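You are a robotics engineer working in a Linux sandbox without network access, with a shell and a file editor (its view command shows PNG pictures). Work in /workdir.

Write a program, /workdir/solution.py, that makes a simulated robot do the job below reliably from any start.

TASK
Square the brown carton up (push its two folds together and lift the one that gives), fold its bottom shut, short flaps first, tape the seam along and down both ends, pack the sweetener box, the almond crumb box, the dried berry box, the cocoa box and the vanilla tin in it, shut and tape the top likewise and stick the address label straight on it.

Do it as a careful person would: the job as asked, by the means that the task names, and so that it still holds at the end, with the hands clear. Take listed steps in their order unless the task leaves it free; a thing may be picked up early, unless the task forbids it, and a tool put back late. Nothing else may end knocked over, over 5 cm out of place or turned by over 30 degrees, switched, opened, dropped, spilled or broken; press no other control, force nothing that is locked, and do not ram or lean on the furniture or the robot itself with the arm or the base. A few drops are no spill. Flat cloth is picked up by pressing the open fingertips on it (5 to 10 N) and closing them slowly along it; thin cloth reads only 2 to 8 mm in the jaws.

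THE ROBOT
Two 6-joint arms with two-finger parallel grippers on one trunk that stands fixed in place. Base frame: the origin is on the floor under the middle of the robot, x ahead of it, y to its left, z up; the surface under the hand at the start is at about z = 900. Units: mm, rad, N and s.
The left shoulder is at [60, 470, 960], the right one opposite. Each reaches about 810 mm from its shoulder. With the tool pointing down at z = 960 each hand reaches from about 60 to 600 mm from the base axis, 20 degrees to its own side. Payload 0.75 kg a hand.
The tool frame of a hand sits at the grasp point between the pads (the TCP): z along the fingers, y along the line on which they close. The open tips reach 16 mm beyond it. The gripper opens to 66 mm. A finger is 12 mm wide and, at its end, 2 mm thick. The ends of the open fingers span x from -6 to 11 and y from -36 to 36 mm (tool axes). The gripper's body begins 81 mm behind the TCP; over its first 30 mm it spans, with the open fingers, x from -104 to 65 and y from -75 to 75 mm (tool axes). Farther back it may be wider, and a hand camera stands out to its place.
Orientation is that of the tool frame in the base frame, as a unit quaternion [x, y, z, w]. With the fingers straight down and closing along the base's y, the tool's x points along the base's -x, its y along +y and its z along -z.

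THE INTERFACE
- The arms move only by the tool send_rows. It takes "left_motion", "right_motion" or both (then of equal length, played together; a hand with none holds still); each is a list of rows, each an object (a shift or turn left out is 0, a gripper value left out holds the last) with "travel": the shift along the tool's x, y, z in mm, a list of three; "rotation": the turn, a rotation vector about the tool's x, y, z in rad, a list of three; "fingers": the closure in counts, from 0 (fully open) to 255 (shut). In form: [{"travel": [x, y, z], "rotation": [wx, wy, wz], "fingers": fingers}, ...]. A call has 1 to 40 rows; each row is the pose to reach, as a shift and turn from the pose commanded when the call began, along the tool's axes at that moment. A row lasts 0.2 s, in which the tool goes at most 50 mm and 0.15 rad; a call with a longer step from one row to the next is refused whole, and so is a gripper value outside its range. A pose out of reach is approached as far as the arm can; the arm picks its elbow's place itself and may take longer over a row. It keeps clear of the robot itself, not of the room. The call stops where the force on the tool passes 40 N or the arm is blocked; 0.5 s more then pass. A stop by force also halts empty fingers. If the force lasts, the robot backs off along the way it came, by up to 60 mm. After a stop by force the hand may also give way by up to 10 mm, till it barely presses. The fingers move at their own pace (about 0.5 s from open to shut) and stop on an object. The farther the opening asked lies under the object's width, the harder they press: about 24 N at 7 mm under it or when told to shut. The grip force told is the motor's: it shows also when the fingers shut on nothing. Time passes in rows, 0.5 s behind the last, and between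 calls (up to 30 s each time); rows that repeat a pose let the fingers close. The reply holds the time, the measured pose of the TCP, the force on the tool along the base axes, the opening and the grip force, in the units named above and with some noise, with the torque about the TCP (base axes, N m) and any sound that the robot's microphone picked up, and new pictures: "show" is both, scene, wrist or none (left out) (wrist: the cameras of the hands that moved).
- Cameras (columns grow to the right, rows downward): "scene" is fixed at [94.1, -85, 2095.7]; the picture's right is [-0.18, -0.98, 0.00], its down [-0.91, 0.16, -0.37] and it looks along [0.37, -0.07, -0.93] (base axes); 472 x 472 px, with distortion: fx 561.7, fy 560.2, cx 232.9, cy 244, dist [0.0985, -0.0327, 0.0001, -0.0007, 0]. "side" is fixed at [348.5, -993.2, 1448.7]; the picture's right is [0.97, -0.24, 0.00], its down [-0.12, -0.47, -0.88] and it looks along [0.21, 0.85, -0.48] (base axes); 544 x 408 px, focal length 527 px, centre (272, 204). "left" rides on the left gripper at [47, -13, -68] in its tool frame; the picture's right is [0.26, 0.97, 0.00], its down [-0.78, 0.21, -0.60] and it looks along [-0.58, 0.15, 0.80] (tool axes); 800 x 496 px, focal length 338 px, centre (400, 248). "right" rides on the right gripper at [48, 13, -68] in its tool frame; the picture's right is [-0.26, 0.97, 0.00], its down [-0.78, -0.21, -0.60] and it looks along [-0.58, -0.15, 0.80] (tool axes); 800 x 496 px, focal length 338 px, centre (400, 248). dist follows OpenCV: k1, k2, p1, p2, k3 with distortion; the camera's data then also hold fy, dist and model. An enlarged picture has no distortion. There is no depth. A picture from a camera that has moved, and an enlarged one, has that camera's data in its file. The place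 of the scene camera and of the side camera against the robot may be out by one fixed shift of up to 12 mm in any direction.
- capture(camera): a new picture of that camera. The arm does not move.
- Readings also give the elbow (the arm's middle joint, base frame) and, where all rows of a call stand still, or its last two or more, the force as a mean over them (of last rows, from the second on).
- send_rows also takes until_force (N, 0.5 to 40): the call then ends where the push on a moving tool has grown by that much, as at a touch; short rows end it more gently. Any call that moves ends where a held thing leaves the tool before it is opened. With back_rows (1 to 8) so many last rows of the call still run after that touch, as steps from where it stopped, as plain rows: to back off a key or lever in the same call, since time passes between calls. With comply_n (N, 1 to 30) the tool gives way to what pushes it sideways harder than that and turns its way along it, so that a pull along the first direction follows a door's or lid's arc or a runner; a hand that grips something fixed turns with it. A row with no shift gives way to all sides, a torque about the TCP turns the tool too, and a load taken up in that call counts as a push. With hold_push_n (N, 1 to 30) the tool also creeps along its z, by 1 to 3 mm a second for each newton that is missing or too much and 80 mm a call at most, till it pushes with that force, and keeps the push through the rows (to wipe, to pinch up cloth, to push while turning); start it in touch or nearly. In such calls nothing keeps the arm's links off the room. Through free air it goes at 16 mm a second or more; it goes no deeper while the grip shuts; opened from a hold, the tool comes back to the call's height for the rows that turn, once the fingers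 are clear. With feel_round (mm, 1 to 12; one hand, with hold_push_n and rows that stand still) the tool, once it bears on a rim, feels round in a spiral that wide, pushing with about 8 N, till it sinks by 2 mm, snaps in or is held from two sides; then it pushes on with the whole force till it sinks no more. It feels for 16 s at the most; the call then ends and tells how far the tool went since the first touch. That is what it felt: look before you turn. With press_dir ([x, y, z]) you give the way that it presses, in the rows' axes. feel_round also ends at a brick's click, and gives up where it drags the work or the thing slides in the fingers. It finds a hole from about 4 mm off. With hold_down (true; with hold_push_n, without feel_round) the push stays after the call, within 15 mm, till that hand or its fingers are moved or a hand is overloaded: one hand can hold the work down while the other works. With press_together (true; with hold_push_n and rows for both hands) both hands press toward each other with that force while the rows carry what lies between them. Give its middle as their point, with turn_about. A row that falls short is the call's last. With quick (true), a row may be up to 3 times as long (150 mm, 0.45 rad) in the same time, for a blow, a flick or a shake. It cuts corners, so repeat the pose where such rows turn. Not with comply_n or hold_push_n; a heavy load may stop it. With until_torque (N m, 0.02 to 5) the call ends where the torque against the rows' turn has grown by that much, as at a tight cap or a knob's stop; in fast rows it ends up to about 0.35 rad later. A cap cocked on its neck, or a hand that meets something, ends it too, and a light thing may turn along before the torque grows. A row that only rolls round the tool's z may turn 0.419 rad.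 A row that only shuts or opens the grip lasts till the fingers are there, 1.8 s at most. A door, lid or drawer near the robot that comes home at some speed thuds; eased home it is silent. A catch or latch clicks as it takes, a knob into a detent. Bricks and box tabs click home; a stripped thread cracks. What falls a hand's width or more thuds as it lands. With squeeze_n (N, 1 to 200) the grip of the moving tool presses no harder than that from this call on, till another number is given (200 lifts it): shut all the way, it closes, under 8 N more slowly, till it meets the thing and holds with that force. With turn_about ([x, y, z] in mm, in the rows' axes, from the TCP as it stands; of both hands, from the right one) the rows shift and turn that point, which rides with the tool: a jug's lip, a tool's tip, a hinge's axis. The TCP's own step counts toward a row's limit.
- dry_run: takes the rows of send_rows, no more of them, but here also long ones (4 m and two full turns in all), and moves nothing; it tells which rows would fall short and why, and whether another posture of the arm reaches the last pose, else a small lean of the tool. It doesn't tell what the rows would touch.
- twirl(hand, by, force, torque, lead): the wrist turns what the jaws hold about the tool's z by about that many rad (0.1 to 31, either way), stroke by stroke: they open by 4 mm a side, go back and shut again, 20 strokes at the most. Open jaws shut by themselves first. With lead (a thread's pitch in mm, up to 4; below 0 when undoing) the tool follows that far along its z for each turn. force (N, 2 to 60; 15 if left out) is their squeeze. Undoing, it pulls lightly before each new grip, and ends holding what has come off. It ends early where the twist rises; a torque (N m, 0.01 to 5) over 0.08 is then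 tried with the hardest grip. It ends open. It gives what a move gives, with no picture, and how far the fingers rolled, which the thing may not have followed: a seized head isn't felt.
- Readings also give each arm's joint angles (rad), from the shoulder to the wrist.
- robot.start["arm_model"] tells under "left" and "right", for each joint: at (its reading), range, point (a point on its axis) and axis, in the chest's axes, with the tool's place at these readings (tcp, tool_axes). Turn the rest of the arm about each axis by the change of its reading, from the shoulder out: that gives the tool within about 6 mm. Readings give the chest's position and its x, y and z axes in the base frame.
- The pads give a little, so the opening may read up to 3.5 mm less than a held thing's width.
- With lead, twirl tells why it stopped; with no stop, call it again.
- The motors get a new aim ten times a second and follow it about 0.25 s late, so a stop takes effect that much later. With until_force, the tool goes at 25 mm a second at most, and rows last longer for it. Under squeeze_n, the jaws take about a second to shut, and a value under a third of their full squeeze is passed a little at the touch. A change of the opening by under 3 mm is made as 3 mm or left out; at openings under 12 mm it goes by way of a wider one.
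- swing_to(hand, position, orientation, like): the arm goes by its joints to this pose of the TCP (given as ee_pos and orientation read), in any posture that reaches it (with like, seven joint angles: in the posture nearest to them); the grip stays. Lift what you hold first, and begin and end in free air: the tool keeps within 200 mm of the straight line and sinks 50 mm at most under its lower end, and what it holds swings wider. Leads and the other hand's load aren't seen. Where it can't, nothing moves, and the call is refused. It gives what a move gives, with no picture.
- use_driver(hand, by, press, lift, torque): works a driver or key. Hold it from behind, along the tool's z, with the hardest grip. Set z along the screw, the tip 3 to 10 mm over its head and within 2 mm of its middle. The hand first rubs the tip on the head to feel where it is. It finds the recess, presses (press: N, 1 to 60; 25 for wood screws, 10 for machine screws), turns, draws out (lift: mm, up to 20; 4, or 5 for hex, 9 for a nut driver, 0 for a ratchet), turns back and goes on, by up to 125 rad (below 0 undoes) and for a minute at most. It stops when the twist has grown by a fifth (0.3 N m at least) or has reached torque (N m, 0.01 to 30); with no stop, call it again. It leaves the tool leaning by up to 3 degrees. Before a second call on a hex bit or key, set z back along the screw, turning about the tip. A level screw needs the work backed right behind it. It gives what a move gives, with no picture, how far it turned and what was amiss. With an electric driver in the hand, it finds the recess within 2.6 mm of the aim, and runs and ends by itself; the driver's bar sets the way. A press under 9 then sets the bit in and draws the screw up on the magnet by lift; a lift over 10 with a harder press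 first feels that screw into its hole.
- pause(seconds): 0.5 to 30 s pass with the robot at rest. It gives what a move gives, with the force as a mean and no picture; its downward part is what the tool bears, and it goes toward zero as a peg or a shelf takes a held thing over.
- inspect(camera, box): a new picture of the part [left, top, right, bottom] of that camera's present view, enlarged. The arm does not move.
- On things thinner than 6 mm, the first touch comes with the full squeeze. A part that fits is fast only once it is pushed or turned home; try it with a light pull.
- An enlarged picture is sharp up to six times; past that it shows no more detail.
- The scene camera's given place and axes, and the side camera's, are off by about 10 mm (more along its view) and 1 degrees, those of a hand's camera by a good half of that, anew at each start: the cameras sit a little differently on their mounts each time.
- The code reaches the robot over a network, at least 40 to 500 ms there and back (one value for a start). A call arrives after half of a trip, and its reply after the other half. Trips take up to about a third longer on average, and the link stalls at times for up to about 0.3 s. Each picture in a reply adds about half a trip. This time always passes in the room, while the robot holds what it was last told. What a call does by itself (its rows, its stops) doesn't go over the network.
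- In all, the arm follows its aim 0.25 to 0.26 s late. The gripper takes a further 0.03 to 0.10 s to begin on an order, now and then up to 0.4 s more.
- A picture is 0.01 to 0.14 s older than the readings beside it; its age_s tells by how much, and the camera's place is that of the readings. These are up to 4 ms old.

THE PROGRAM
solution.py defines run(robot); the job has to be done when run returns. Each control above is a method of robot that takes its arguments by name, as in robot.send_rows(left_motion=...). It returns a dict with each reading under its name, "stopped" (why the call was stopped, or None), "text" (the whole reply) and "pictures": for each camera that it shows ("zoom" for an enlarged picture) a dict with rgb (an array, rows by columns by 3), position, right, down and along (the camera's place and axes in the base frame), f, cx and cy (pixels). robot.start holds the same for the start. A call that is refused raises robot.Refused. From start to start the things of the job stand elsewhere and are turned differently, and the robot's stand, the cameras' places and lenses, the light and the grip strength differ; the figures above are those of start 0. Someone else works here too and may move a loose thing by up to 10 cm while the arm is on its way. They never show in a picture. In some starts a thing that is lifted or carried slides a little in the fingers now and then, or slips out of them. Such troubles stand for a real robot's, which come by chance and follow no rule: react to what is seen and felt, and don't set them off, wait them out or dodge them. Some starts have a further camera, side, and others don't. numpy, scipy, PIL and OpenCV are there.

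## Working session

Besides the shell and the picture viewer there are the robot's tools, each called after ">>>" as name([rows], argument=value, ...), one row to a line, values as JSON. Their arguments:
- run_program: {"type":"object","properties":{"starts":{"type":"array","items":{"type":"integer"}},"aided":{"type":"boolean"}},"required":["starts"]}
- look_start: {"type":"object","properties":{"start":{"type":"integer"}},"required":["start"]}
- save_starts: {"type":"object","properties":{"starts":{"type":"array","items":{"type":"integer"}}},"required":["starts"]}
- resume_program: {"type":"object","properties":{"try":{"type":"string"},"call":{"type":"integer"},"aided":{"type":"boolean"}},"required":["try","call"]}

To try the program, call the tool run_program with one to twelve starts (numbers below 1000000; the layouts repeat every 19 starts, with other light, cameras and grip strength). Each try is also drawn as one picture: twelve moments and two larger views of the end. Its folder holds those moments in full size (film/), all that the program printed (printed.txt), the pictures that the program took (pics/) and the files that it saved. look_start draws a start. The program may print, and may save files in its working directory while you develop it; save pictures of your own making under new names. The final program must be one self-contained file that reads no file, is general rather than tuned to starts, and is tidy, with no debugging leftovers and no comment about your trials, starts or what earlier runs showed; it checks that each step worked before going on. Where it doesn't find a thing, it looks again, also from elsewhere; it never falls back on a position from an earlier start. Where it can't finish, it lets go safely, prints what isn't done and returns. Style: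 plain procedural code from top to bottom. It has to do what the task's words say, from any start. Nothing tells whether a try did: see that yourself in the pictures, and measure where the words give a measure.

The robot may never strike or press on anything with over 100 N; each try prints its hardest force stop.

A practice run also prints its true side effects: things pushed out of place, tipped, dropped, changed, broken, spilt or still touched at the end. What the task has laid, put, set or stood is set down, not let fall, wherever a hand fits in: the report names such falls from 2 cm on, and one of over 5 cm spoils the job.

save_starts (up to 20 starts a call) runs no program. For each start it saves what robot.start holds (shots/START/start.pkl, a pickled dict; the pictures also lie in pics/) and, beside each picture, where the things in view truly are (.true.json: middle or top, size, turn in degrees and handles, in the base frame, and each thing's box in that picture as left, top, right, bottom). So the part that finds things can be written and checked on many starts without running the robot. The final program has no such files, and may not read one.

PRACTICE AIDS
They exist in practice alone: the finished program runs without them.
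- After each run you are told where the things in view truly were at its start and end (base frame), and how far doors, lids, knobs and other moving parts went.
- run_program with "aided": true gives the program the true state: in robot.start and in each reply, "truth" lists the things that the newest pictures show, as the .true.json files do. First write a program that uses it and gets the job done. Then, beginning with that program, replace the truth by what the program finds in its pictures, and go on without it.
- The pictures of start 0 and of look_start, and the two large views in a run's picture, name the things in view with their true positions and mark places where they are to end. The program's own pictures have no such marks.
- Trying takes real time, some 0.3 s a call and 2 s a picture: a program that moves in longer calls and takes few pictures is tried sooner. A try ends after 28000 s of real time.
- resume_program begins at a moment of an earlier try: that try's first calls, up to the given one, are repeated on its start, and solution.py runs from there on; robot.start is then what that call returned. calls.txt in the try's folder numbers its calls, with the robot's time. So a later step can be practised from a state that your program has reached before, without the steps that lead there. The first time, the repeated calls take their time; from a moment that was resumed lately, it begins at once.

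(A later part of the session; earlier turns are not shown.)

>>> run_program(starts=[0,1,7,15], aided=true)

```text
start 0: the program ran to its end; ended at 290 s after 125 calls; force stops 1, the hardest at 40 N; side effects: parcel left bottom is still touched; picture: runs/058_start0/film.png
truly, at the start (base frame, mm): brown carton middle [514.0, -238.0, 902.0], turned -83.0 degrees; sweetener box middle [610.0, 70.0, 932.0], turned -90.0 degrees; brown carton inside top [473.0, -243.0, 976.0], turned -83.0 degrees; almond crumb box middle [610.0, -10.0, 932.0], turned -90.0 degrees; dried berry box middle [435.0, 125.0, 931.0], turned -90.0 degrees; cocoa box middle [435.0, 215.0, 931.0], turned -90.0 degrees; vanilla tin middle [450.0, 30.0, 934.0], turned -90.0 degrees; address label middle [571.0, 200.0, 989.0], turned -90.0 degrees; brown carton left bottom flap middle [430.0, -216.0, 908.0], turned to 0.0 degrees (shut 90.0, open 0.0); brown carton front bottom flap middle [430.0, -248.0, 902.0], turned to 0.0 degrees (shut 90.0, open 0.0); brown carton left wall middle [511.0, -206.0, 908.0], turned to 2.0 degrees (shut 90.0, open 0.0); brown carton back bottom flap middle [447.0, -392.0, 911.0], turned to 0.0 degrees (shut 90.0, open 0.0); brown carton left top flap middle [591.0, -197.0, 908.0], turned to 0.0 degrees (shut 90.0, open 0.0); brown carton right bottom flap middle [455.0, -424.0, 904.0], turned to -0.0 degrees (shut 90.0, open 0.0); brown carton front top flap middle [599.0, -228.0, 902.0], turned to 0.0 degrees (shut 90.0, open 0.0); brown carton back wall middle [531.0, -382.0, 911.0], turned to 178.0 degrees (shut 90.0, open 0.0)
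truly, at the end (base frame, mm): brown carton middle [429.0, -213.0, 1021.0], turned -35.0 degrees; sweetener box middle [610.0, 70.0, 932.0], turned -90.0 degrees; brown carton inside top [471.0, -152.0, 1063.0], turned -35.0 degrees; almond crumb box middle [610.0, -10.0, 932.0], turned -90.0 degrees; dried berry box middle [435.0, 125.0, 931.0], turned -90.0 degrees; cocoa box middle [435.0, 215.0, 931.0], turned -90.0 degrees; vanilla tin middle [450.0, 30.0, 934.0], turned -90.0 degrees; address label middle [571.0, 200.0, 989.0], turned -90.0 degrees; brown carton left bottom flap middle [406.0, -115.0, 1101.0], turned to 12.3 degrees (shut 90.0, open 0.0); brown carton left wall middle [402.0, -109.0, 1021.0], turned to 69.4 degrees (shut 90.0, open 0.0); brown carton front bottom flap middle [428.0, -214.0, 1106.0], turned to -1.9 degrees (shut 90.0, open 0.0); brown carton back bottom flap middle [552.0, -125.0, 1106.0], turned to -5.2 degrees (shut 90.0, open 0.0); brown carton left top flap middle [402.0, -109.0, 940.0], turned to 0.1 degrees (shut 90.0, open 0.0); brown carton back wall middle [550.0, -128.0, 1021.0], turned to 110.6 degrees (shut 90.0, open 0.0); brown carton right bottom flap middle [569.0, -221.0, 1100.0], turned to 20.6 degrees (shut 90.0, open 0.0); brown carton right wall middle [577.0, -232.0, 1021.0], turned to 69.4 degrees (shut 90.0, open 0.0)
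truly, parts that move: brown carton left bottom flap turns from 90 (shut) to 0 (open) degrees: 0 at the start, -0.5 to 47 on the way, 12.3 at the end; brown carton front bottom flap turns from 90 (shut) to 0 (open) degrees: 0 at the start, -3.7 to 3 on the way, -1.9 at the end; brown carton left wall turns from 90 (shut) to 0 (open) degrees: 2 at the start, 2 to 131.1 on the way, 69.4 at the end; brown carton back bottom flap turns from 90 (shut) to 0 (open) degrees: 0 at the start, -29.1 to 7.2 on the way, -5.2 at the end; brown carton left top flap turns from 90 (shut) to 0 (open) degrees: 0 at the start, -0.6 to 1.2 on the way, 0.1 at the end; brown carton right bottom flap turns from 90 (shut) to 0 (open) degrees: -0 at the start, -0.2 to 47.3 on the way, 20.6 at the end; brown carton front top flap turns from 90 (shut) to 0 (open) degrees: 0 at the start, -1.4 to 7.2 on the way, 7.2 at the end; brown carton back wall turns from 90 (shut) to 0 (open) degrees: 178 at the start, 48.9 to 178 on the way, 110.6 at the end
  STOP 47 stopped in row 8 (left hand): the force on the tool passed its limit at 40 N (the readings are from after the stop); the commanded pose is now the measured one

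start 1: the program ran to its end; ended at 241 s after 95 calls; force stops 1, the hardest at 40 N; side effects: parcel left bottom is still touched; picture: runs/058_start1/film.png
truly, at the start (base frame, mm): brown carton middle [464.0, -244.0, 902.0], turned -109.0 degrees; sweetener box middle [560.0, 20.0, 932.0], turned -90.0 degrees; brown carton inside top [424.0, -230.0, 976.0], turned -109.0 degrees; almond crumb box middle [560.0, -60.0, 932.0], turned -90.0 degrees; dried berry box middle [385.0, 75.0, 931.0], turned -90.0 degrees; cocoa box middle [385.0, 165.0, 931.0], turned -90.0 degrees; vanilla tin middle [400.0, -20.0, 934.0], turned -90.0 degrees; address label middle [521.0, 150.0, 989.0], turned -90.0 degrees; brown carton left bottom flap middle [398.0, -187.0, 908.0], turned to 0.0 degrees (shut 90.0, open 0.0); brown carton front bottom flap middle [383.0, -216.0, 902.0], turned to 0.0 degrees (shut 90.0, open 0.0); brown carton left wall middle [474.0, -213.0, 908.0], turned to 2.0 degrees (shut 90.0, open 0.0); brown carton back bottom flap middle [336.0, -353.0, 911.0], turned to 0.0 degrees (shut 90.0, open 0.0); brown carton right bottom flap middle [329.0, -385.0, 904.0], turned to -0.0 degrees (shut 90.0, open 0.0); brown carton back wall middle [416.0, -381.0, 911.0], turned to 178.0 degrees (shut 90.0, open 0.0); beater middle [656.0, 659.0, 1045.0], turned 1.0 degrees; back left ring key middle [644.0, 459.0, 903.0], slid to -0.0 (shut 0.0, open 2.0)
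truly, at the end (base frame, mm): brown carton middle [418.0, -328.0, 1021.0], turned -64.0 degrees; sweetener box middle [560.0, 20.0, 932.0], turned -90.0 degrees; brown carton inside top [485.0, -295.0, 1064.0], turned -64.0 degrees; almond crumb box middle [560.0, -60.0, 932.0], turned -90.0 degrees; dried berry box middle [385.0, 75.0, 931.0], turned -90.0 degrees; cocoa box middle [385.0, 165.0, 931.0], turned -90.0 degrees; vanilla tin middle [400.0, -20.0, 934.0], turned -90.0 degrees; address label middle [521.0, 150.0, 989.0], turned -90.0 degrees; brown carton left wall middle [439.0, -202.0, 1021.0], turned to 87.3 degrees (shut 90.0, open 0.0); brown carton left bottom flap middle [445.0, -215.0, 1100.0], turned to 23.1 degrees (shut 90.0, open 0.0); brown carton left top flap middle [439.0, -202.0, 940.0], turned to -1.0 degrees (shut 90.0, open 0.0); brown carton front bottom flap middle [419.0, -328.0, 1107.0], turned to 1.4 degrees (shut 90.0, open 0.0); brown carton front top flap middle [418.0, -328.0, 936.0], turned to 0.8 degrees (shut 90.0, open 0.0); brown carton back wall middle [554.0, -268.0, 1021.0], turned to 92.7 degrees (shut 90.0, open 0.0); brown carton back bottom flap middle [555.0, -268.0, 1107.0], turned to -1.4 degrees (shut 90.0, open 0.0); brown carton right bottom flap middle [518.0, -360.0, 1066.0], turned to 89.8 degrees (shut 90.0, open 0.0)
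truly, parts that move: brown carton left bottom flap turns from 90 (shut) to 0 (open) degrees: 0 at the start, -1.6 to 45.7 on the way, 23.1 at the end; brown carton front bottom flap turns from 90 (shut) to 0 (open) degrees: 0 at the start, -0.7 to 1.5 on the way, 1.4 at the end; brown carton left wall turns from 90 (shut) to 0 (open) degrees: 2 at the start, 2 to 135 on the way, 87.3 at the end; brown carton back bottom flap turns from 90 (shut) to 0 (open) degrees: 0 at the start, -26.8 to 5.8 on the way, -1.4 at the end; brown carton right bottom flap turns from 90 (shut) to 0 (open) degrees: -0 at the start, -0.4 to 149.3 on the way, 89.8 at the end; brown carton back wall turns from 90 (shut) to 0 (open) degrees: 178 at the start, 45 to 178 on the way, 92.7 at the end; back left ring key slides from 0 (shut) to 2 (open) mm: -0 at the start, -0 to -0 on the way, -0 at the end; brown carton back top flap turns from 90 (shut) to 0 (open) degrees: 0 at the start, -1 to 4.2 on the way, 0.1 at the end
  STOP 31 stopped in row 5 (left hand): the force on the tool passed its limit at 40 N (the readings are from after the stop); the commanded pose is now the measured one
  STOP 60 stopped in row 8 (right hand): the held thing left the tool; the commanded pose is now the measured one

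start 7: the program ran to its end; ended at 281 s after 127 calls; force stops 2, the hardest at 40 N; side effects: none; picture: runs/058_start7/film.png
truly, at the start (base frame, mm): brown carton middle [412.0, -304.0, 902.0], turned -60.0 degrees; sweetener box middle [560.0, 20.0, 932.0], turned -90.0 degrees; brown carton inside top [375.0, -325.0, 976.0], turned -60.0 degrees; almond crumb box middle [560.0, -60.0, 932.0], turned -90.0 degrees; dried berry box middle [385.0, 75.0, 931.0], turned -90.0 degrees; cocoa box middle [385.0, 165.0, 931.0], turned -90.0 degrees; vanilla tin middle [400.0, -20.0, 934.0], turned -90.0 degrees; address label middle [521.0, 150.0, 989.0], turned -90.0 degrees; brown carton left bottom flap middle [325.0, -316.0, 908.0], turned to 0.0 degrees (shut 90.0, open 0.0); brown carton left wall middle [395.0, -276.0, 908.0], turned to 2.0 degrees (shut 90.0, open 0.0); brown carton front bottom flap middle [338.0, -346.0, 902.0], turned to 0.0 degrees (shut 90.0, open 0.0); brown carton left top flap middle [466.0, -235.0, 908.0], turned to 0.0 degrees (shut 90.0, open 0.0); beater middle [656.0, 659.0, 1045.0], turned 1.0 degrees; brown carton front top flap middle [486.0, -262.0, 902.0], turned to 0.0 degrees (shut 90.0, open 0.0); brown carton back bottom flap middle [409.0, -472.0, 911.0], turned to 0.0 degrees (shut 90.0, open 0.0); brown carton back wall middle [483.0, -430.0, 911.0], turned to 178.0 degrees (shut 90.0, open 0.0)
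truly, at the end (base frame, mm): sweetener box middle [562.0, 28.0, 932.0], turned -90.0 degrees; brown carton inside top [459.0, -206.0, 976.0], turned -94.0 degrees; almond crumb box middle [563.0, -51.0, 932.0], turned -91.0 degrees; dried berry box middle [387.0, 83.0, 931.0], turned -90.0 degrees; cocoa box middle [387.0, 173.0, 931.0], turned -90.0 degrees; vanilla tin middle [402.0, -12.0, 934.0], turned -90.0 degrees; address label middle [523.0, 158.0, 989.0], turned -90.0 degrees; brown carton left bottom flap middle [423.0, -159.0, 944.0], turned to 1.1 degrees (shut 90.0, open 0.0); brown carton front bottom flap middle [416.0, -203.0, 902.0], turned to 0.7 degrees (shut 90.0, open 0.0); brown carton left wall middle [504.0, -164.0, 945.0], turned to 32.7 degrees (shut 90.0, open 0.0); brown carton back bottom flap middle [408.0, -325.0, 981.0], turned to 4.8 degrees (shut 90.0, open 0.0); brown carton back wall middle [492.0, -331.0, 984.0], turned to 147.3 degrees (shut 90.0, open 0.0); brown carton right bottom flap middle [408.0, -371.0, 940.0], turned to -2.2 degrees (shut 90.0, open 0.0); brown carton left top flap middle [585.0, -170.0, 945.0], turned to -0.5 degrees (shut 90.0, open 0.0); pastry board middle [472.0, 73.0, 907.0], turned -90.0 degrees; brown carton front top flap middle [586.0, -215.0, 902.0], turned to 1.1 degrees (shut 90.0, open 0.0)
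truly, parts that move: brown carton left bottom flap turns from 90 (shut) to 0 (open) degrees: 0 at the start, -1.2 to 2.7 on the way, 1.1 at the end; brown carton left wall turns from 90 (shut) to 0 (open) degrees: 2 at the start, 2 to 89.5 on the way, 32.7 at the end; brown carton front bottom flap turns from 90 (shut) to 0 (open) degrees: 0 at the start, -0.3 to 2.8 on the way, 0.7 at the end; brown carton left top flap turns from 90 (shut) to 0 (open) degrees: 0 at the start, -1.3 to 0.1 on the way, -0.5 at the end; brown carton front top flap turns from 90 (shut) to 0 (open) degrees: 0 at the start, 0 to 1.2 on the way, 1.1 at the end; brown carton back bottom flap turns from 90 (shut) to 0 (open) degrees: 0 at the start, -3.9 to 21.9 on the way, 4.8 at the end; brown carton back wall turns from 90 (shut) to 0 (open) degrees: 178 at the start, 90.5 to 178 on the way, 147.3 at the end; brown carton right bottom flap turns from 90 (shut) to 0 (open) degrees: -0 at the start, -2.2 to 0.9 on the way, -2.2 at the end
  STOP 46 stopped in row 4 (right hand): the force on the tool passed its limit at 40 N (the readings are from after the stop); the commanded pose is now the measured one
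  STOP 63 stopped in row 6 (right hand): the force on the tool passed its limit at 40 N (the readings are from after the stop); the commanded pose is now the measured one
  STOP 127 stopped in row 1 (right hand): the held thing left the tool; the commanded pose is now the measured one
FAILED the carton slipped from the fingers

start 15: the program ran to its end; ended at 265 s after 109 calls; force stops 0; side effects: none; picture: runs/058_start15/film.png
truly, at the start (base frame, mm): brown carton middle [474.0, -295.0, 902.0], turned -90.0 degrees; sweetener box middle [560.0, 20.0, 932.0], turned -90.0 degrees; brown carton inside top [432.0, -295.0, 976.0], turned -90.0 degrees; almond crumb box middle [560.0, -60.0, 932.0], turned -90.0 degrees; dried berry box middle [385.0, 75.0, 931.0], turned -90.0 degrees; cocoa box middle [385.0, 165.0, 931.0], turned -90.0 degrees; vanilla tin middle [400.0, -20.0, 934.0], turned -90.0 degrees; address label middle [521.0, 150.0, 989.0], turned -90.0 degrees; brown carton left bottom flap middle [393.0, -262.0, 908.0], turned to 0.0 degrees (shut 90.0, open 0.0); beater middle [656.0, 659.0, 1045.0], turned 1.0 degrees; brown carton front bottom flap middle [389.0, -295.0, 902.0], turned to 0.0 degrees (shut 90.0, open 0.0); brown carton left wall middle [474.0, -262.0, 908.0], turned to 2.0 degrees (shut 90.0, open 0.0); brown carton back bottom flap middle [389.0, -440.0, 911.0], turned to 0.0 degrees (shut 90.0, open 0.0); brown carton right bottom flap middle [393.0, -473.0, 904.0], turned to -0.0 degrees (shut 90.0, open 0.0); brown carton left top flap middle [556.0, -262.0, 908.0], turned to 0.0 degrees (shut 90.0, open 0.0); steel mixing bowl middle [723.0, 554.0, 973.0], turned -90.0 degrees
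truly, at the end (base frame, mm): brown carton middle [312.0, -276.0, 1021.0], turned -41.0 degrees; sweetener box middle [560.0, 20.0, 932.0], turned -90.0 degrees; brown carton inside top [361.0, -221.0, 1064.0], turned -41.0 degrees; almond crumb box middle [560.0, -60.0, 932.0], turned -90.0 degrees; dried berry box middle [385.0, 75.0, 931.0], turned -90.0 degrees; cocoa box middle [385.0, 165.0, 931.0], turned -90.0 degrees; vanilla tin middle [400.0, -20.0, 934.0], turned -90.0 degrees; address label middle [521.0, 150.0, 989.0], turned -90.0 degrees; brown carton back bottom flap middle [409.0, -165.0, 1107.0], turned to 1.6 degrees (shut 90.0, open 0.0); brown carton left bottom flap middle [309.0, -174.0, 1065.0], turned to 91.0 degrees (shut 90.0, open 0.0); brown carton back wall middle [410.0, -164.0, 1021.0], turned to 89.9 degrees (shut 90.0, open 0.0); brown carton left wall middle [281.0, -150.0, 1021.0], turned to 90.1 degrees (shut 90.0, open 0.0); brown carton back top flap middle [409.0, -165.0, 936.0], turned to 1.4 degrees (shut 90.0, open 0.0); brown carton left top flap middle [281.0, -150.0, 940.0], turned to -0.2 degrees (shut 90.0, open 0.0); brown carton front bottom flap middle [312.0, -276.0, 1107.0], turned to 1.4 degrees (shut 90.0, open 0.0); brown carton right bottom flap middle [431.0, -282.0, 1100.0], turned to 21.5 degrees (shut 90.0, open 0.0)
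truly, parts that move: brown carton left bottom flap turns from 90 (shut) to 0 (open) degrees: 0 at the start, -2.6 to 152.1 on the way, 91 at the end; brown carton front bottom flap turns from 90 (shut) to 0 (open) degrees: 0 at the start, -2.8 to 1.8 on the way, 1.4 at the end; brown carton left wall turns from 90 (shut) to 0 (open) degrees: 2 at the start, 2 to 135 on the way, 90.1 at the end; brown carton back bottom flap turns from 90 (shut) to 0 (open) degrees: 0 at the start, -30.2 to 8.7 on the way, 1.6 at the end; brown carton right bottom flap turns from 90 (shut) to 0 (open) degrees: -0 at the start, -0 to 49.3 on the way, 21.5 at the end; brown carton left top flap turns from 90 (shut) to 0 (open) degrees: 0 at the start, -11.5 to 0.5 on the way, -0.2 at the end; brown carton right wall turns from 90 (shut) to 0 (open) degrees: 2 at the start, 2 to 92.5 on the way, 87.3 at the end; brown carton back wall turns from 90 (shut) to 0 (open) degrees: 178 at the start, 45 to 178 on the way, 89.9 at the end
  STOP 93 stopped in row 8 (right hand): the held thing left the tool; the commanded pose is now the measured one
  STOP 104 stopped in row 17 (left hand): the arm was blocked (hand on something outside); the commanded pose is now the measured one
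  STOP 105 stopped in row 17 (left hand): the arm was blocked (hand on something outside); the commanded pose is now the measured one
  STOP 107 stopped in row 25 (left hand): the arm was blocked (hand on something outside); the commanded pose is now the measured one
```

```bash
cd /workdir; for s in 0 1 7 15; do echo == $s; head -48 runs/058_start$s/log.txt | cut -c1-130; done
```

```text
== 0
shove drag [ 501.9 -132.1  900. ] [472.4 -78.3 900. ] 7.330437076183388
25 press l [ 410. -193.  917.] lag [  7.8 -10.1  49.8] rot 5.8 F [ 2 -5 18] w 0.0
25 table -3.8 r [ 389. -329.  925.] lag [1.7 0.3 8.8] rot 1.9 F [-10  -6  18] w 64.4
    25  C[ 485 -187  902] y-83 t0 Bw=178 Lw=2 Rw=2
26 in r [ 431. -283.  930.] lag [-1.5 -3.  -4.1] rot 0.5 F [-6 -5  0] w 66.0
    26  C[ 495 -178  902] y-77 t0 Bb=-7 Bw=178 Lw=2 Rw=2
27 pinch r [ 430. -280.  928.] lag [-2.7 -0.8 -6.5] rot 0.8 F [-5 -5  0] w 2.6
    27  C[ 498 -175  902] y-75 t0 Bb=-29 Bw=178 Lw=2 Rw=2
CKPT pinch 28 t 52.1
    29 placed C[ 500 -212  909] y-90 t4 Bb=-22 Bw=178 Lw=2 Rw=2
43 stop l [ 465. -103.  909.] lag [-0.2  2.4  1.2] rot 0.4 F [-10  17  -1] w 0.0
    43  C[ 500 -212  910] y-90 t4 Bb=-22 Bw=178 Lw=2 Rw=2
45 arc r [ 423. -153. 1077.] lag [ 13.7 -13.2  12.6] rot 2.8 F [ 0 -8  4] w 3.4
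45  l [482. -89. 907.] lag [17.4 15.6 -1.5] rot 1.9 F [-1  8  2] w 0.0
    45  C[ 487 -201  926] y-107 t8 Bb=-14 Bw=110 Lb=11 Lw=70
  STOP 47 stopped in row 8 (left hand): the force on the tool passed its limit at 40 N (the readings are from after the stop); the
CKPT open 48 t 90.5
    49 leaning C[ 522 -226 1048] y-115 t58 Bb=-8 Bw=142 Lw=38 Rw=38
51 over r [ 425. -113. 1004.] lag [ 7.4 -3.6 11.6] rot 2.0 F [ 0 -4  2] w 2.6
    51  C[ 492 -293  915] y-100 t7 Bb=-7 Bw=49 Fb=3 Lw=131
    52 hang C[ 499 -309  962] y-101 t3 Bb=-6 Bw=95 Lw=85
CKPT crease 52 t 110.3
    53 up C[ 341 -272 1051] y-57 t62 Bb=-10 Bw=98 Lw=82 Rw=82
55 stood r [ 413. -115. 1120.] lag [ 5.3 -5.5 13.3] rot 2.2 F [ 8  9 13] w 2.6
    55  C[ 348 -267 1038] y-54 t89 Bb=7 Bw=92 Lw=88
    58 free C[ 368 -280 1021] y-49 t90 Bw=94 Lw=86 Rw=86
    carton [ 427.  -235.5] psi 41.0 shear -4.0
    carton [ 438.5 -187. ] psi 38.4 shear -7.5
CKPT stand 70 t 150.2
77 pinch r [ 512. -266. 1123.] lag [-0.8 -2.5  3. ] rot 0.4 F [-5 -2  0] w 2.6
    77  C[ 374 -244 1021] y-45 t90 Bw=95 Rb=2 Rw=85
    81 pressed C[ 352 -220 1024] y-42 t90 Bb=-3 Bw=98 Rb=21 Rw=82
    82 free C[ 347 -216 1021] y-41 t90 Bb=-3 Bw=98 Lw=82 Rb=21 Rw=82
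89 squeezed r [ 513. -246. 1042.] lag [-0.1  3.7 12.7] rot 1.6 F [4 3 8] w 21.2
    89  C[ 340 -209 1026] y-42 t89 Bb=-7 Bw=101 Ft=2 Rb=42 Rw=79
    91 free C[ 335 -204 1021] y-41 t90 Bb=-4 Bw=102 Rb=21 Rw=78
    carton [ 394.5 -159. ] psi 48.2 shear -11.1
99 pinch r [ 322.  -81. 1118.] lag [ 1.8  0.5 -1.4] rot 0.3 F [ 7 10  7] w 2.6
    99  C[ 361 -206 1027] y-32 t91 Bb=-4 Bw=101 Lw=79 Rb=21
    103 pressed C[ 381 -236 1024] y-38 t90 Bb=-4 Bt=2 Bw=98 Lb=21 Lw=82 Rb=21
    104 free C[ 389 -244 1021] y-38 t90 Bb=-4 Bw=98 Lb=20 Lw=82 Rb=21 Rw=82
110 squeezed r [ 334.  -83. 1032.] lag [-0.4 -1.2  2.6] rot 0.3 F [2 5 0] w 21.4
    110  C[ 394 -249 1021] y-37 t90 Bb=-4 Bw=98 Lb=23 Lw=82
    112 free C[ 394 -249 1021] y-37 t90 Bb=-4 Bw=98 Lb=21 Lw=82 Rb=21
    carton [ 446.5 -196.5] psi 53.0 shear -8.0
CKPT short 113 t 255.5
120 shut l [ 401. -113. 1102.] lag [10.3  6.8 62.2] rot 6.9 F [ 3  0 19] w 66.1
120  r [ 382. -169. 1073.] lag [ 2.7 -5.8  2.1] rot 0.5 F [-1 -2  4] w 0.0
== 1
11 press l [ 401. -193.  916.] lag [  5.2 -10.5  48.5] rot 5.3 F [ 2 -4 18] w 0.0
11 table 4.1 r [ 312. -322.  932.] lag [ 0.2 -1.2  6.5] rot 1.1 F [-16  -6  26] w 64.3
    11  C[ 464 -246  902] y-109 t0 Bw=178 Lw=2
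12 in r [ 372. -302.  937.] lag [-2.8 -5.9 -5.3] rot 1.1 F [-9 -8 -2] w 65.9
    12  C[ 477 -236  902] y-103 t0 Bb=-5 Bw=178 Lw=2
13 pinch r [ 374. -300.  938.] lag [-0.8 -3.2 -4.6] rot 1.3 F [-8 -3  0] w 3.8
    13  C[ 484 -231  902] y-99 t0 Bb=-27 Bw=178 Lw=2
CKPT pinch 14 t 32.1
    15 placed C[ 450 -259  910] y-88 t4 Bb=-26 Bw=177 Lw=3
27 stop l [ 419. -155.  910.] lag [ 3.8 -0.4  3.8] rot 0.6 F [-8 17 -2] w 0.0
    27  C[ 449 -260  910] y-88 t4 Bb=-26 Bw=177 Lw=3
29 arc r [ 361. -197. 1080.] lag [ 6.  -4.9  6.8] rot 1.7 F [-1 -7  1] w 3.8
29  l [ 434. -146.  905.] lag [18.5  9.2 -1.2] rot 1.4 F [0 4 0] w 0.0
    29  C[ 446 -256  904] y-99 t3 Bb=-19 Bw=95 Ft=3 Lb=12 Lw=85
  STOP 31 stopped in row 5 (left hand): the force on the tool passed its limit at 40 N (the readings are from after the stop); the
CKPT open 32 t 68.4
    33 leaning C[ 475 -276  997] y-94 t54 Bb=-10 Bw=138 Lw=42
35 over r [ 375. -160. 1009.] lag [ 6.6  1.9 16.7] rot 2.7 F [-2 -3  6] w 3.2
    35  C[ 468 -345  914] y-95 t7 Bb=-6 Bw=45 Lw=135
    36 hang C[ 467 -346  941] y-94 t2 Bb=-9 Bw=91 Lw=89
CKPT crease 36 t 88.2
    37 up C[ 310 -265 1030] y-55 t62 Bb=-10 Bw=91 Lw=89
39 stood r [ 401. -141. 1137.] lag [ 4.8 -8.2 30.1] rot 4.4 F [ 5  3 20] w 2.6
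    39  C[ 321 -261 1021] y-55 t85 Bb=6 Bt=4 Bw=90 Lw=90
    42 free C[ 327 -261 1021] y-53 t85 Bw=92 Lw=88
    carton [ 387.5 -218.5] psi 37.0 shear -1.9
CKPT stand 43 t 107.1
50 pinch r [ 459. -297. 1120.] lag [ 0.6 -1.3  0.1] rot 0.3 F [11  4  6] w 2.6
    50  C[ 325 -261 1021] y-52 t84 Bw=92 Lw=88
    54 pressed C[ 331 -263 1029] y-50 t90 Bw=91 Ft=3 Lw=89 Rb=115
    55 free C[ 315 -259 1021] y-49 t85 Bw=93 Lw=87 Rb=58
  STOP 60 stopped in row 8 (right hand): the held thing left the tool; the commanded pose is now the measured one
61 squeezed r [ 465. -285. 1041.] lag [ 0. -0.  0.] rot 0.1 F [2 0 1] w 19.5
    61  C[ 323 -263 1028] y-53 t90 Bw=92 Lw=88 Rb=149
    63 free C[ 327 -269 1028] y-54 t90 Bw=92 Lw=88 Rb=90
    carton [ 388.5 -227. ] psi 35.7 shear -1.4
71 pinch r [ 338. -135. 1119.] lag [ 1.1  0.1 -0.3] rot 0.3 F [5 5 2] w 2.6
    71  C[ 326 -267 1028] y-54 t90 Bw=92 Lb=-2 Lw=88 Rb=90
    75 pressed C[ 352 -298 1024] y-55 t90 Bt=2 Bw=93 Lb=20 Lw=87 Rb=90
    76 free C[ 356 -308 1021] y-55 t90 Bw=93 Lb=20 Lw=87 Rb=90
82 squeezed r [ 354. -139. 1039.] lag [ 3.6 -1.4 10.2] rot 1.6 F [2 2 7] w 21.1
    82  C[ 352 -304 1028] y-54 t90 Bw=93 Ft=2 Lb=44 Lw=87
    84 free C[ 366 -325 1021] y-54 t90 Bw=93 Lb=23 Lw=87 Rb=90
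    carton [ 428.  -283.5] psi 36.1 shear -2.3
CKPT short 85 t 207.8
90 shut l [ 398. -195. 1074.] lag [-0.5  0.1 34.8] rot 3.8 F [-8 13 -2] w 65.9
90  r [ 373. -234. 1075.] lag [ 0.  -0.5  4. ] rot 0.8 F [0 0 5] w 0.0
    90  C[ 402 -299 1021] y-69 t90 Bw=93 Fb=2 Lb=26 Lw=87 Rb=90
== 7
shove drag [ 360.2 -211.4  900. ] [ 405.4 -173.6  900. ] 30.330437076183383
shove [ 306.3 -234.9  900. ] [ 415.5 -160.4  900. ] -24.741588421288483
shove drag [ 535.9 -145.4  900. ] [ 476.  -127.2  900. ] -6.786331237311182
45 press l [ 394. -194.  912.] lag [ 5.7 -8.4 45.5] rot 4.7 F [ 1 -3 14] w 0.0
45 table -2.6 r [ 345. -356.  926.] lag [0.1 0.1 4.7] rot 1.0 F [-12  -3  18] w 64.4
    45  C[ 466 -236  902] y-95 t0 Bw=178 Lw=2
  STOP 46 stopped in row 4 (right hand): the force on the tool passed its limit at 40 N (the readings are from after the stop); th
46 in r [ 349. -354.  926.] lag [0. 0. 0.] rot 0.0 F [1 0 0] w 65.2
    46  C[ 466 -236  902] y-95 t0 Bw=178 Lw=2
47 pinch r [ 349. -354.  928.] lag [0.4 0.6 1.5] rot 0.7 F [ 1  1 -2] w 0.0
    47  C[ 473 -231  902] y-93 t0 Bw=178 Lw=2
62 press l [ 392. -189.  918.] lag [  1.9 -10.6  51.2] rot 5.1 F [0 0 3] w 0.0
62 table -2.2 r [ 347. -350.  926.] lag [ 1.1 -0.6  5. ] rot 0.9 F [-6 -1 13] w 64.8
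    62  C[ 473 -231  902] y-93 t0 Bw=178 Lw=2
  STOP 63 stopped in row 6 (right hand): the force on the tool passed its limit at 40 N (the readings are from after the stop); th
63 in r [ 357. -345.  926.] lag [0. 0. 0.] rot 0.0 F [1 1 2] w 65.6
    63  C[ 473 -231  902] y-93 t0 Bw=178 Lw=2
64 pinch r [ 357. -345.  929.] lag [0.5 0.4 2.7] rot 0.5 F [ 1  0 -3] w 0.0
    64  C[ 475 -230  902] y-93 t0 Bw=178 Lw=2
77 press l [ 401. -185.  927.] lag [  4.  -10.3  60.3] rot 5.8 F [ 2 -1  3] w 0.0
77 table -2.4 r [ 356. -346.  926.] lag [1.  0.6 4.8] rot 0.5 F [-9  0 15] w 64.8
    77  C[ 475 -230  902] y-93 t0 Bw=178 Lw=2
78 in r [ 408. -307.  937.] lag [-0.6 -1.   1.7] rot 0.5 F [2 4 0] w 66.0
    78  C[ 521 -208  903] y-96 t1 Bw=178 Lw=2
79 pinch r [ 408. -308.  938.] lag [-0.  -2.6  2.4] rot 0.7 F [4 1 0] w 0.0
    79  C[ 527 -208  902] y-95 t0 Bw=178 Lw=2
92 press l [ 450. -149.  926.] lag [  4.8 -10.9  59.3] rot 5.6 F [ 1 -2  1] w 0.0
92 table -1.0 r [ 395. -321.  927.] lag [1.8 0.2 6.2] rot 1.0 F [-6 -1 12] w 64.8
    92  C[ 527 -208  902] y-95 t0 Bw=178 Lw=2
93 in r [ 454. -309.  931.] lag [  5.  -26.8  -5.6] rot 3.8 F [-10 -18   0] w 66.0
    93  C[ 547 -199  903] y-92 t1 Bb=-2 Bw=178 Lw=2
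94 pinch r [ 454. -307.  932.] lag [  5.2 -24.3  -5.3] rot 3.9 F [ -8 -15   0] w 9.2
    94  C[ 561 -195  913] y-92 t5 Bb=-3 Bw=178 Fb=2 Lw=2
109 press l [ 428. -172.  928.] lag [  5.8 -10.5  60.8] rot 5.9 F [-1  1  3] w 0.0
109 table -1.7 r [ 381. -344.  927.] lag [1.4 0.8 5.6] rot 1.3 F [-7 -1 12] w 64.8
    109  C[ 506 -225  902] y-93 t0 Bw=178 Lw=2
110 in r [ 433. -305.  937.] lag [-0.1 -0.7  0.4] rot 0.5 F [-6 -2  1] w 66.0
    110  C[ 548 -202  903] y-97 t1 Bw=178 Lw=2
111 pinch r [ 434. -304.  937.] lag [1.1 0.6 1.2] rot 0.9 F [-6 -1  0] w 4.0
    111  C[ 556 -200  915] y-94 t7 Bb=-2 Bw=178 Lw=2
CKPT pinch 112 t 230.9
    113 placed C[ 453 -266  916] y-89 t6 Bb=-4 Bw=178 Lw=2
118 stop l [ 415. -156. 1038.] lag [-0.2 -1.2 63.6] rot 6.2 F [-1  4  0] w 0.0
    118  C[ 452 -267  915] y-89 t6 Bb=-4 Bw=178 Lw=2
120 arc r [ 341. -224. 1070.] lag [ 1.5 -3.2  3. ] rot 0.9 F [ 0 -4  0] w 2.4
120  l [ 414. -157. 1037.] lag [-0.7 -2.1 62.7] rot 6.2 F [-4  7 -1] w 0.0
    120  C[ 453 -157  983] y-102 t33 Bw=176 Lw=4
CKPT open 123 t 264.6
== 15
shove drag [ 474.7 -188.4  900. ] [ 454.  -113.7  900. ] 0.33043707618338714
26 press l [ 375. -212.  917.] lag [  5.6 -12.8  49.9] rot 5.5 F [ 0  0 18] w 0.0
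26 table -4.4 r [ 332. -342.  924.] lag [ 2.7 -0.8  7.8] rot 1.0 F [-12  -2  21] w 64.6
    26  C[ 456 -223  902] y-89 t0 Bw=178 Lw=2 Rw=2
27 in r [ 383. -303.  931.] lag [-0.2 -3.3 -2.4] rot 1.0 F [ 1  6 -3] w 65.9
    27  C[ 459 -219  902] y-87 t0 Bb=-8 Bw=178 Lw=2 Rw=2
28 pinch r [ 381. -304.  929.] lag [-1.6 -4.4 -4.3] rot 1.7 F [ 4  3 -1] w 2.6
    28  C[ 463 -215  902] y-85 t0 Bb=-30 Bw=178 Lw=2 Rw=2
CKPT pinch 29 t 52.1
    30 placed C[ 452 -255  910] y-89 t5 Bb=-23 Bw=178 Lw=2 Rw=2
44 stop l [ 415. -153.  907.] lag [ 0.3  1.8 -1.7] rot 0.5 F [-10  18   0] w 0.0
    44  C[ 452 -258  910] y-89 t5 Bb=-23 Bw=178 Lw=2 Rw=2
46 arc r [ 373. -197. 1070.] lag [ 10.  -15.    5.3] rot 2.8 F [ -2 -12   1] w 2.6
46  l [ 426. -148.  907.] lag [11.4  7.4 -1.6] rot 1.1 F [-1  7  0] w 0.0
    46  C[ 447 -256  914] y-96 t6 Bb=-21 Bw=102 Ft=3 Lb=9 Lw=78
CKPT open 49 t 90.7
    50 leaning C[ 465 -276 1034] y-93 t59 Bb=-10 Bw=137 Lw=43 Rw=43
52 over r [ 368. -169.  996.] lag [0.1 2.7 3.8] rot 0.9 F [ 0 -4  2] w 2.4
    52  C[ 470 -338  917] y-87 t8 Bb=-8 Bw=45 Lw=135
    53 hang C[ 462 -357  961] y-88 t5 Bb=-8 Bw=93 Lw=87
CKPT crease 53 t 110.7
    54 up C[ 329 -284 1035] y-52 t62 Bb=-11 Bw=93 Lw=87
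56 stood r [ 395. -133. 1119.] lag [-0.6 -0.5 11.8] rot 1.7 F [ 7  7 14] w 2.4
    56  C[ 335 -280 1027] y-51 t90 Bb=9 Bw=92 Lw=88
    59 free C[ 336 -283 1021] y-50 t90 Bw=92 Lw=88 Rw=88
    carton [ 395. -238.] psi 39.3 shear -2.0
CKPT stand 60 t 128.6
67 pinch r [ 469. -314. 1119.] lag [ 1.3 -1.9 -0.7] rot 0.4 F [8 3 6] w 2.4
    67  C[ 338 -295 1021] y-47 t90 Bw=90 Rb=2 Rw=90
    71 pressed C[ 312 -270 1025] y-40 t90 Bt=2 Bw=95 Rb=22 Rw=85
    72 free C[ 304 -265 1021] y-40 t90 Bw=96 Lw=84 Rb=22 Rw=84
77 squeezed r [ 471. -303. 1034.] lag [ 2.2 -5.1  4.8] rot 0.9 F [6 0 3] w 20.6
    77  C[ 297 -259 1021] y-40 t90 Bb=-4 Bw=99 Rb=37 Rw=81
    79 free C[ 286 -255 1021] y-37 t90 Bb=-2 Bw=101 Rb=22 Rw=79
    carton [ 341.5 -206. ] psi 47.5 shear -6.0
84 pinch r [ 272. -127. 1119.] lag [-1.5  0.4 -0.1] rot 0.2 F [4 8 5] w 2.2
    84  C[ 307 -261 1023] y-31 t90 Bb=-2 Bw=98 Lb=-3 Lw=82 Rb=22
    88 pressed C[ 330 -273 1022] y-31 t90 Bb=-2 Bt=4 Bw=89 Fb=-2 Lb=130 Lw=91 Rb=22
    89 free C[ 332 -270 1021] y-28 t90 Bb=-2 Bw=92 Fb=-2 Lb=67 Lw=88 Rb=22 Rw=88
  STOP 93 stopped in row 8 (right hand): the held thing left the tool; the commanded pose is now the measured one
94 squeezed r [ 289. -126. 1036.] lag [0.2 0.5 0.1] rot 0.3 F [0 1 2] w 20.6
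    94  C[ 309 -265 1022] y-32 t90 Bb=-2 Bw=96 Lb=152 Lw=84
    96 free C[ 298 -261 1021] y-34 t90 Bb=-2 Bw=93 Lb=100 Lw=87 Rb=21 Rw=87
    carton [ 342. -201.] psi 56.0 shear -2.3
CKPT short 97 t 226.9
  STOP 104 stopped in row 17 (left hand): the arm was blocked (hand on something outside); the commanded pose is now the measured 
104 shut l [ 369.  -73. 1097.] lag [0. 0. 0.] rot 0.0 F [ 0  3 -1] w 65.9
104  r [ 248. -185. 1108.] lag [0. 0. 0.] rot 0.0 F [-1 -1 -4] w 0.0
```

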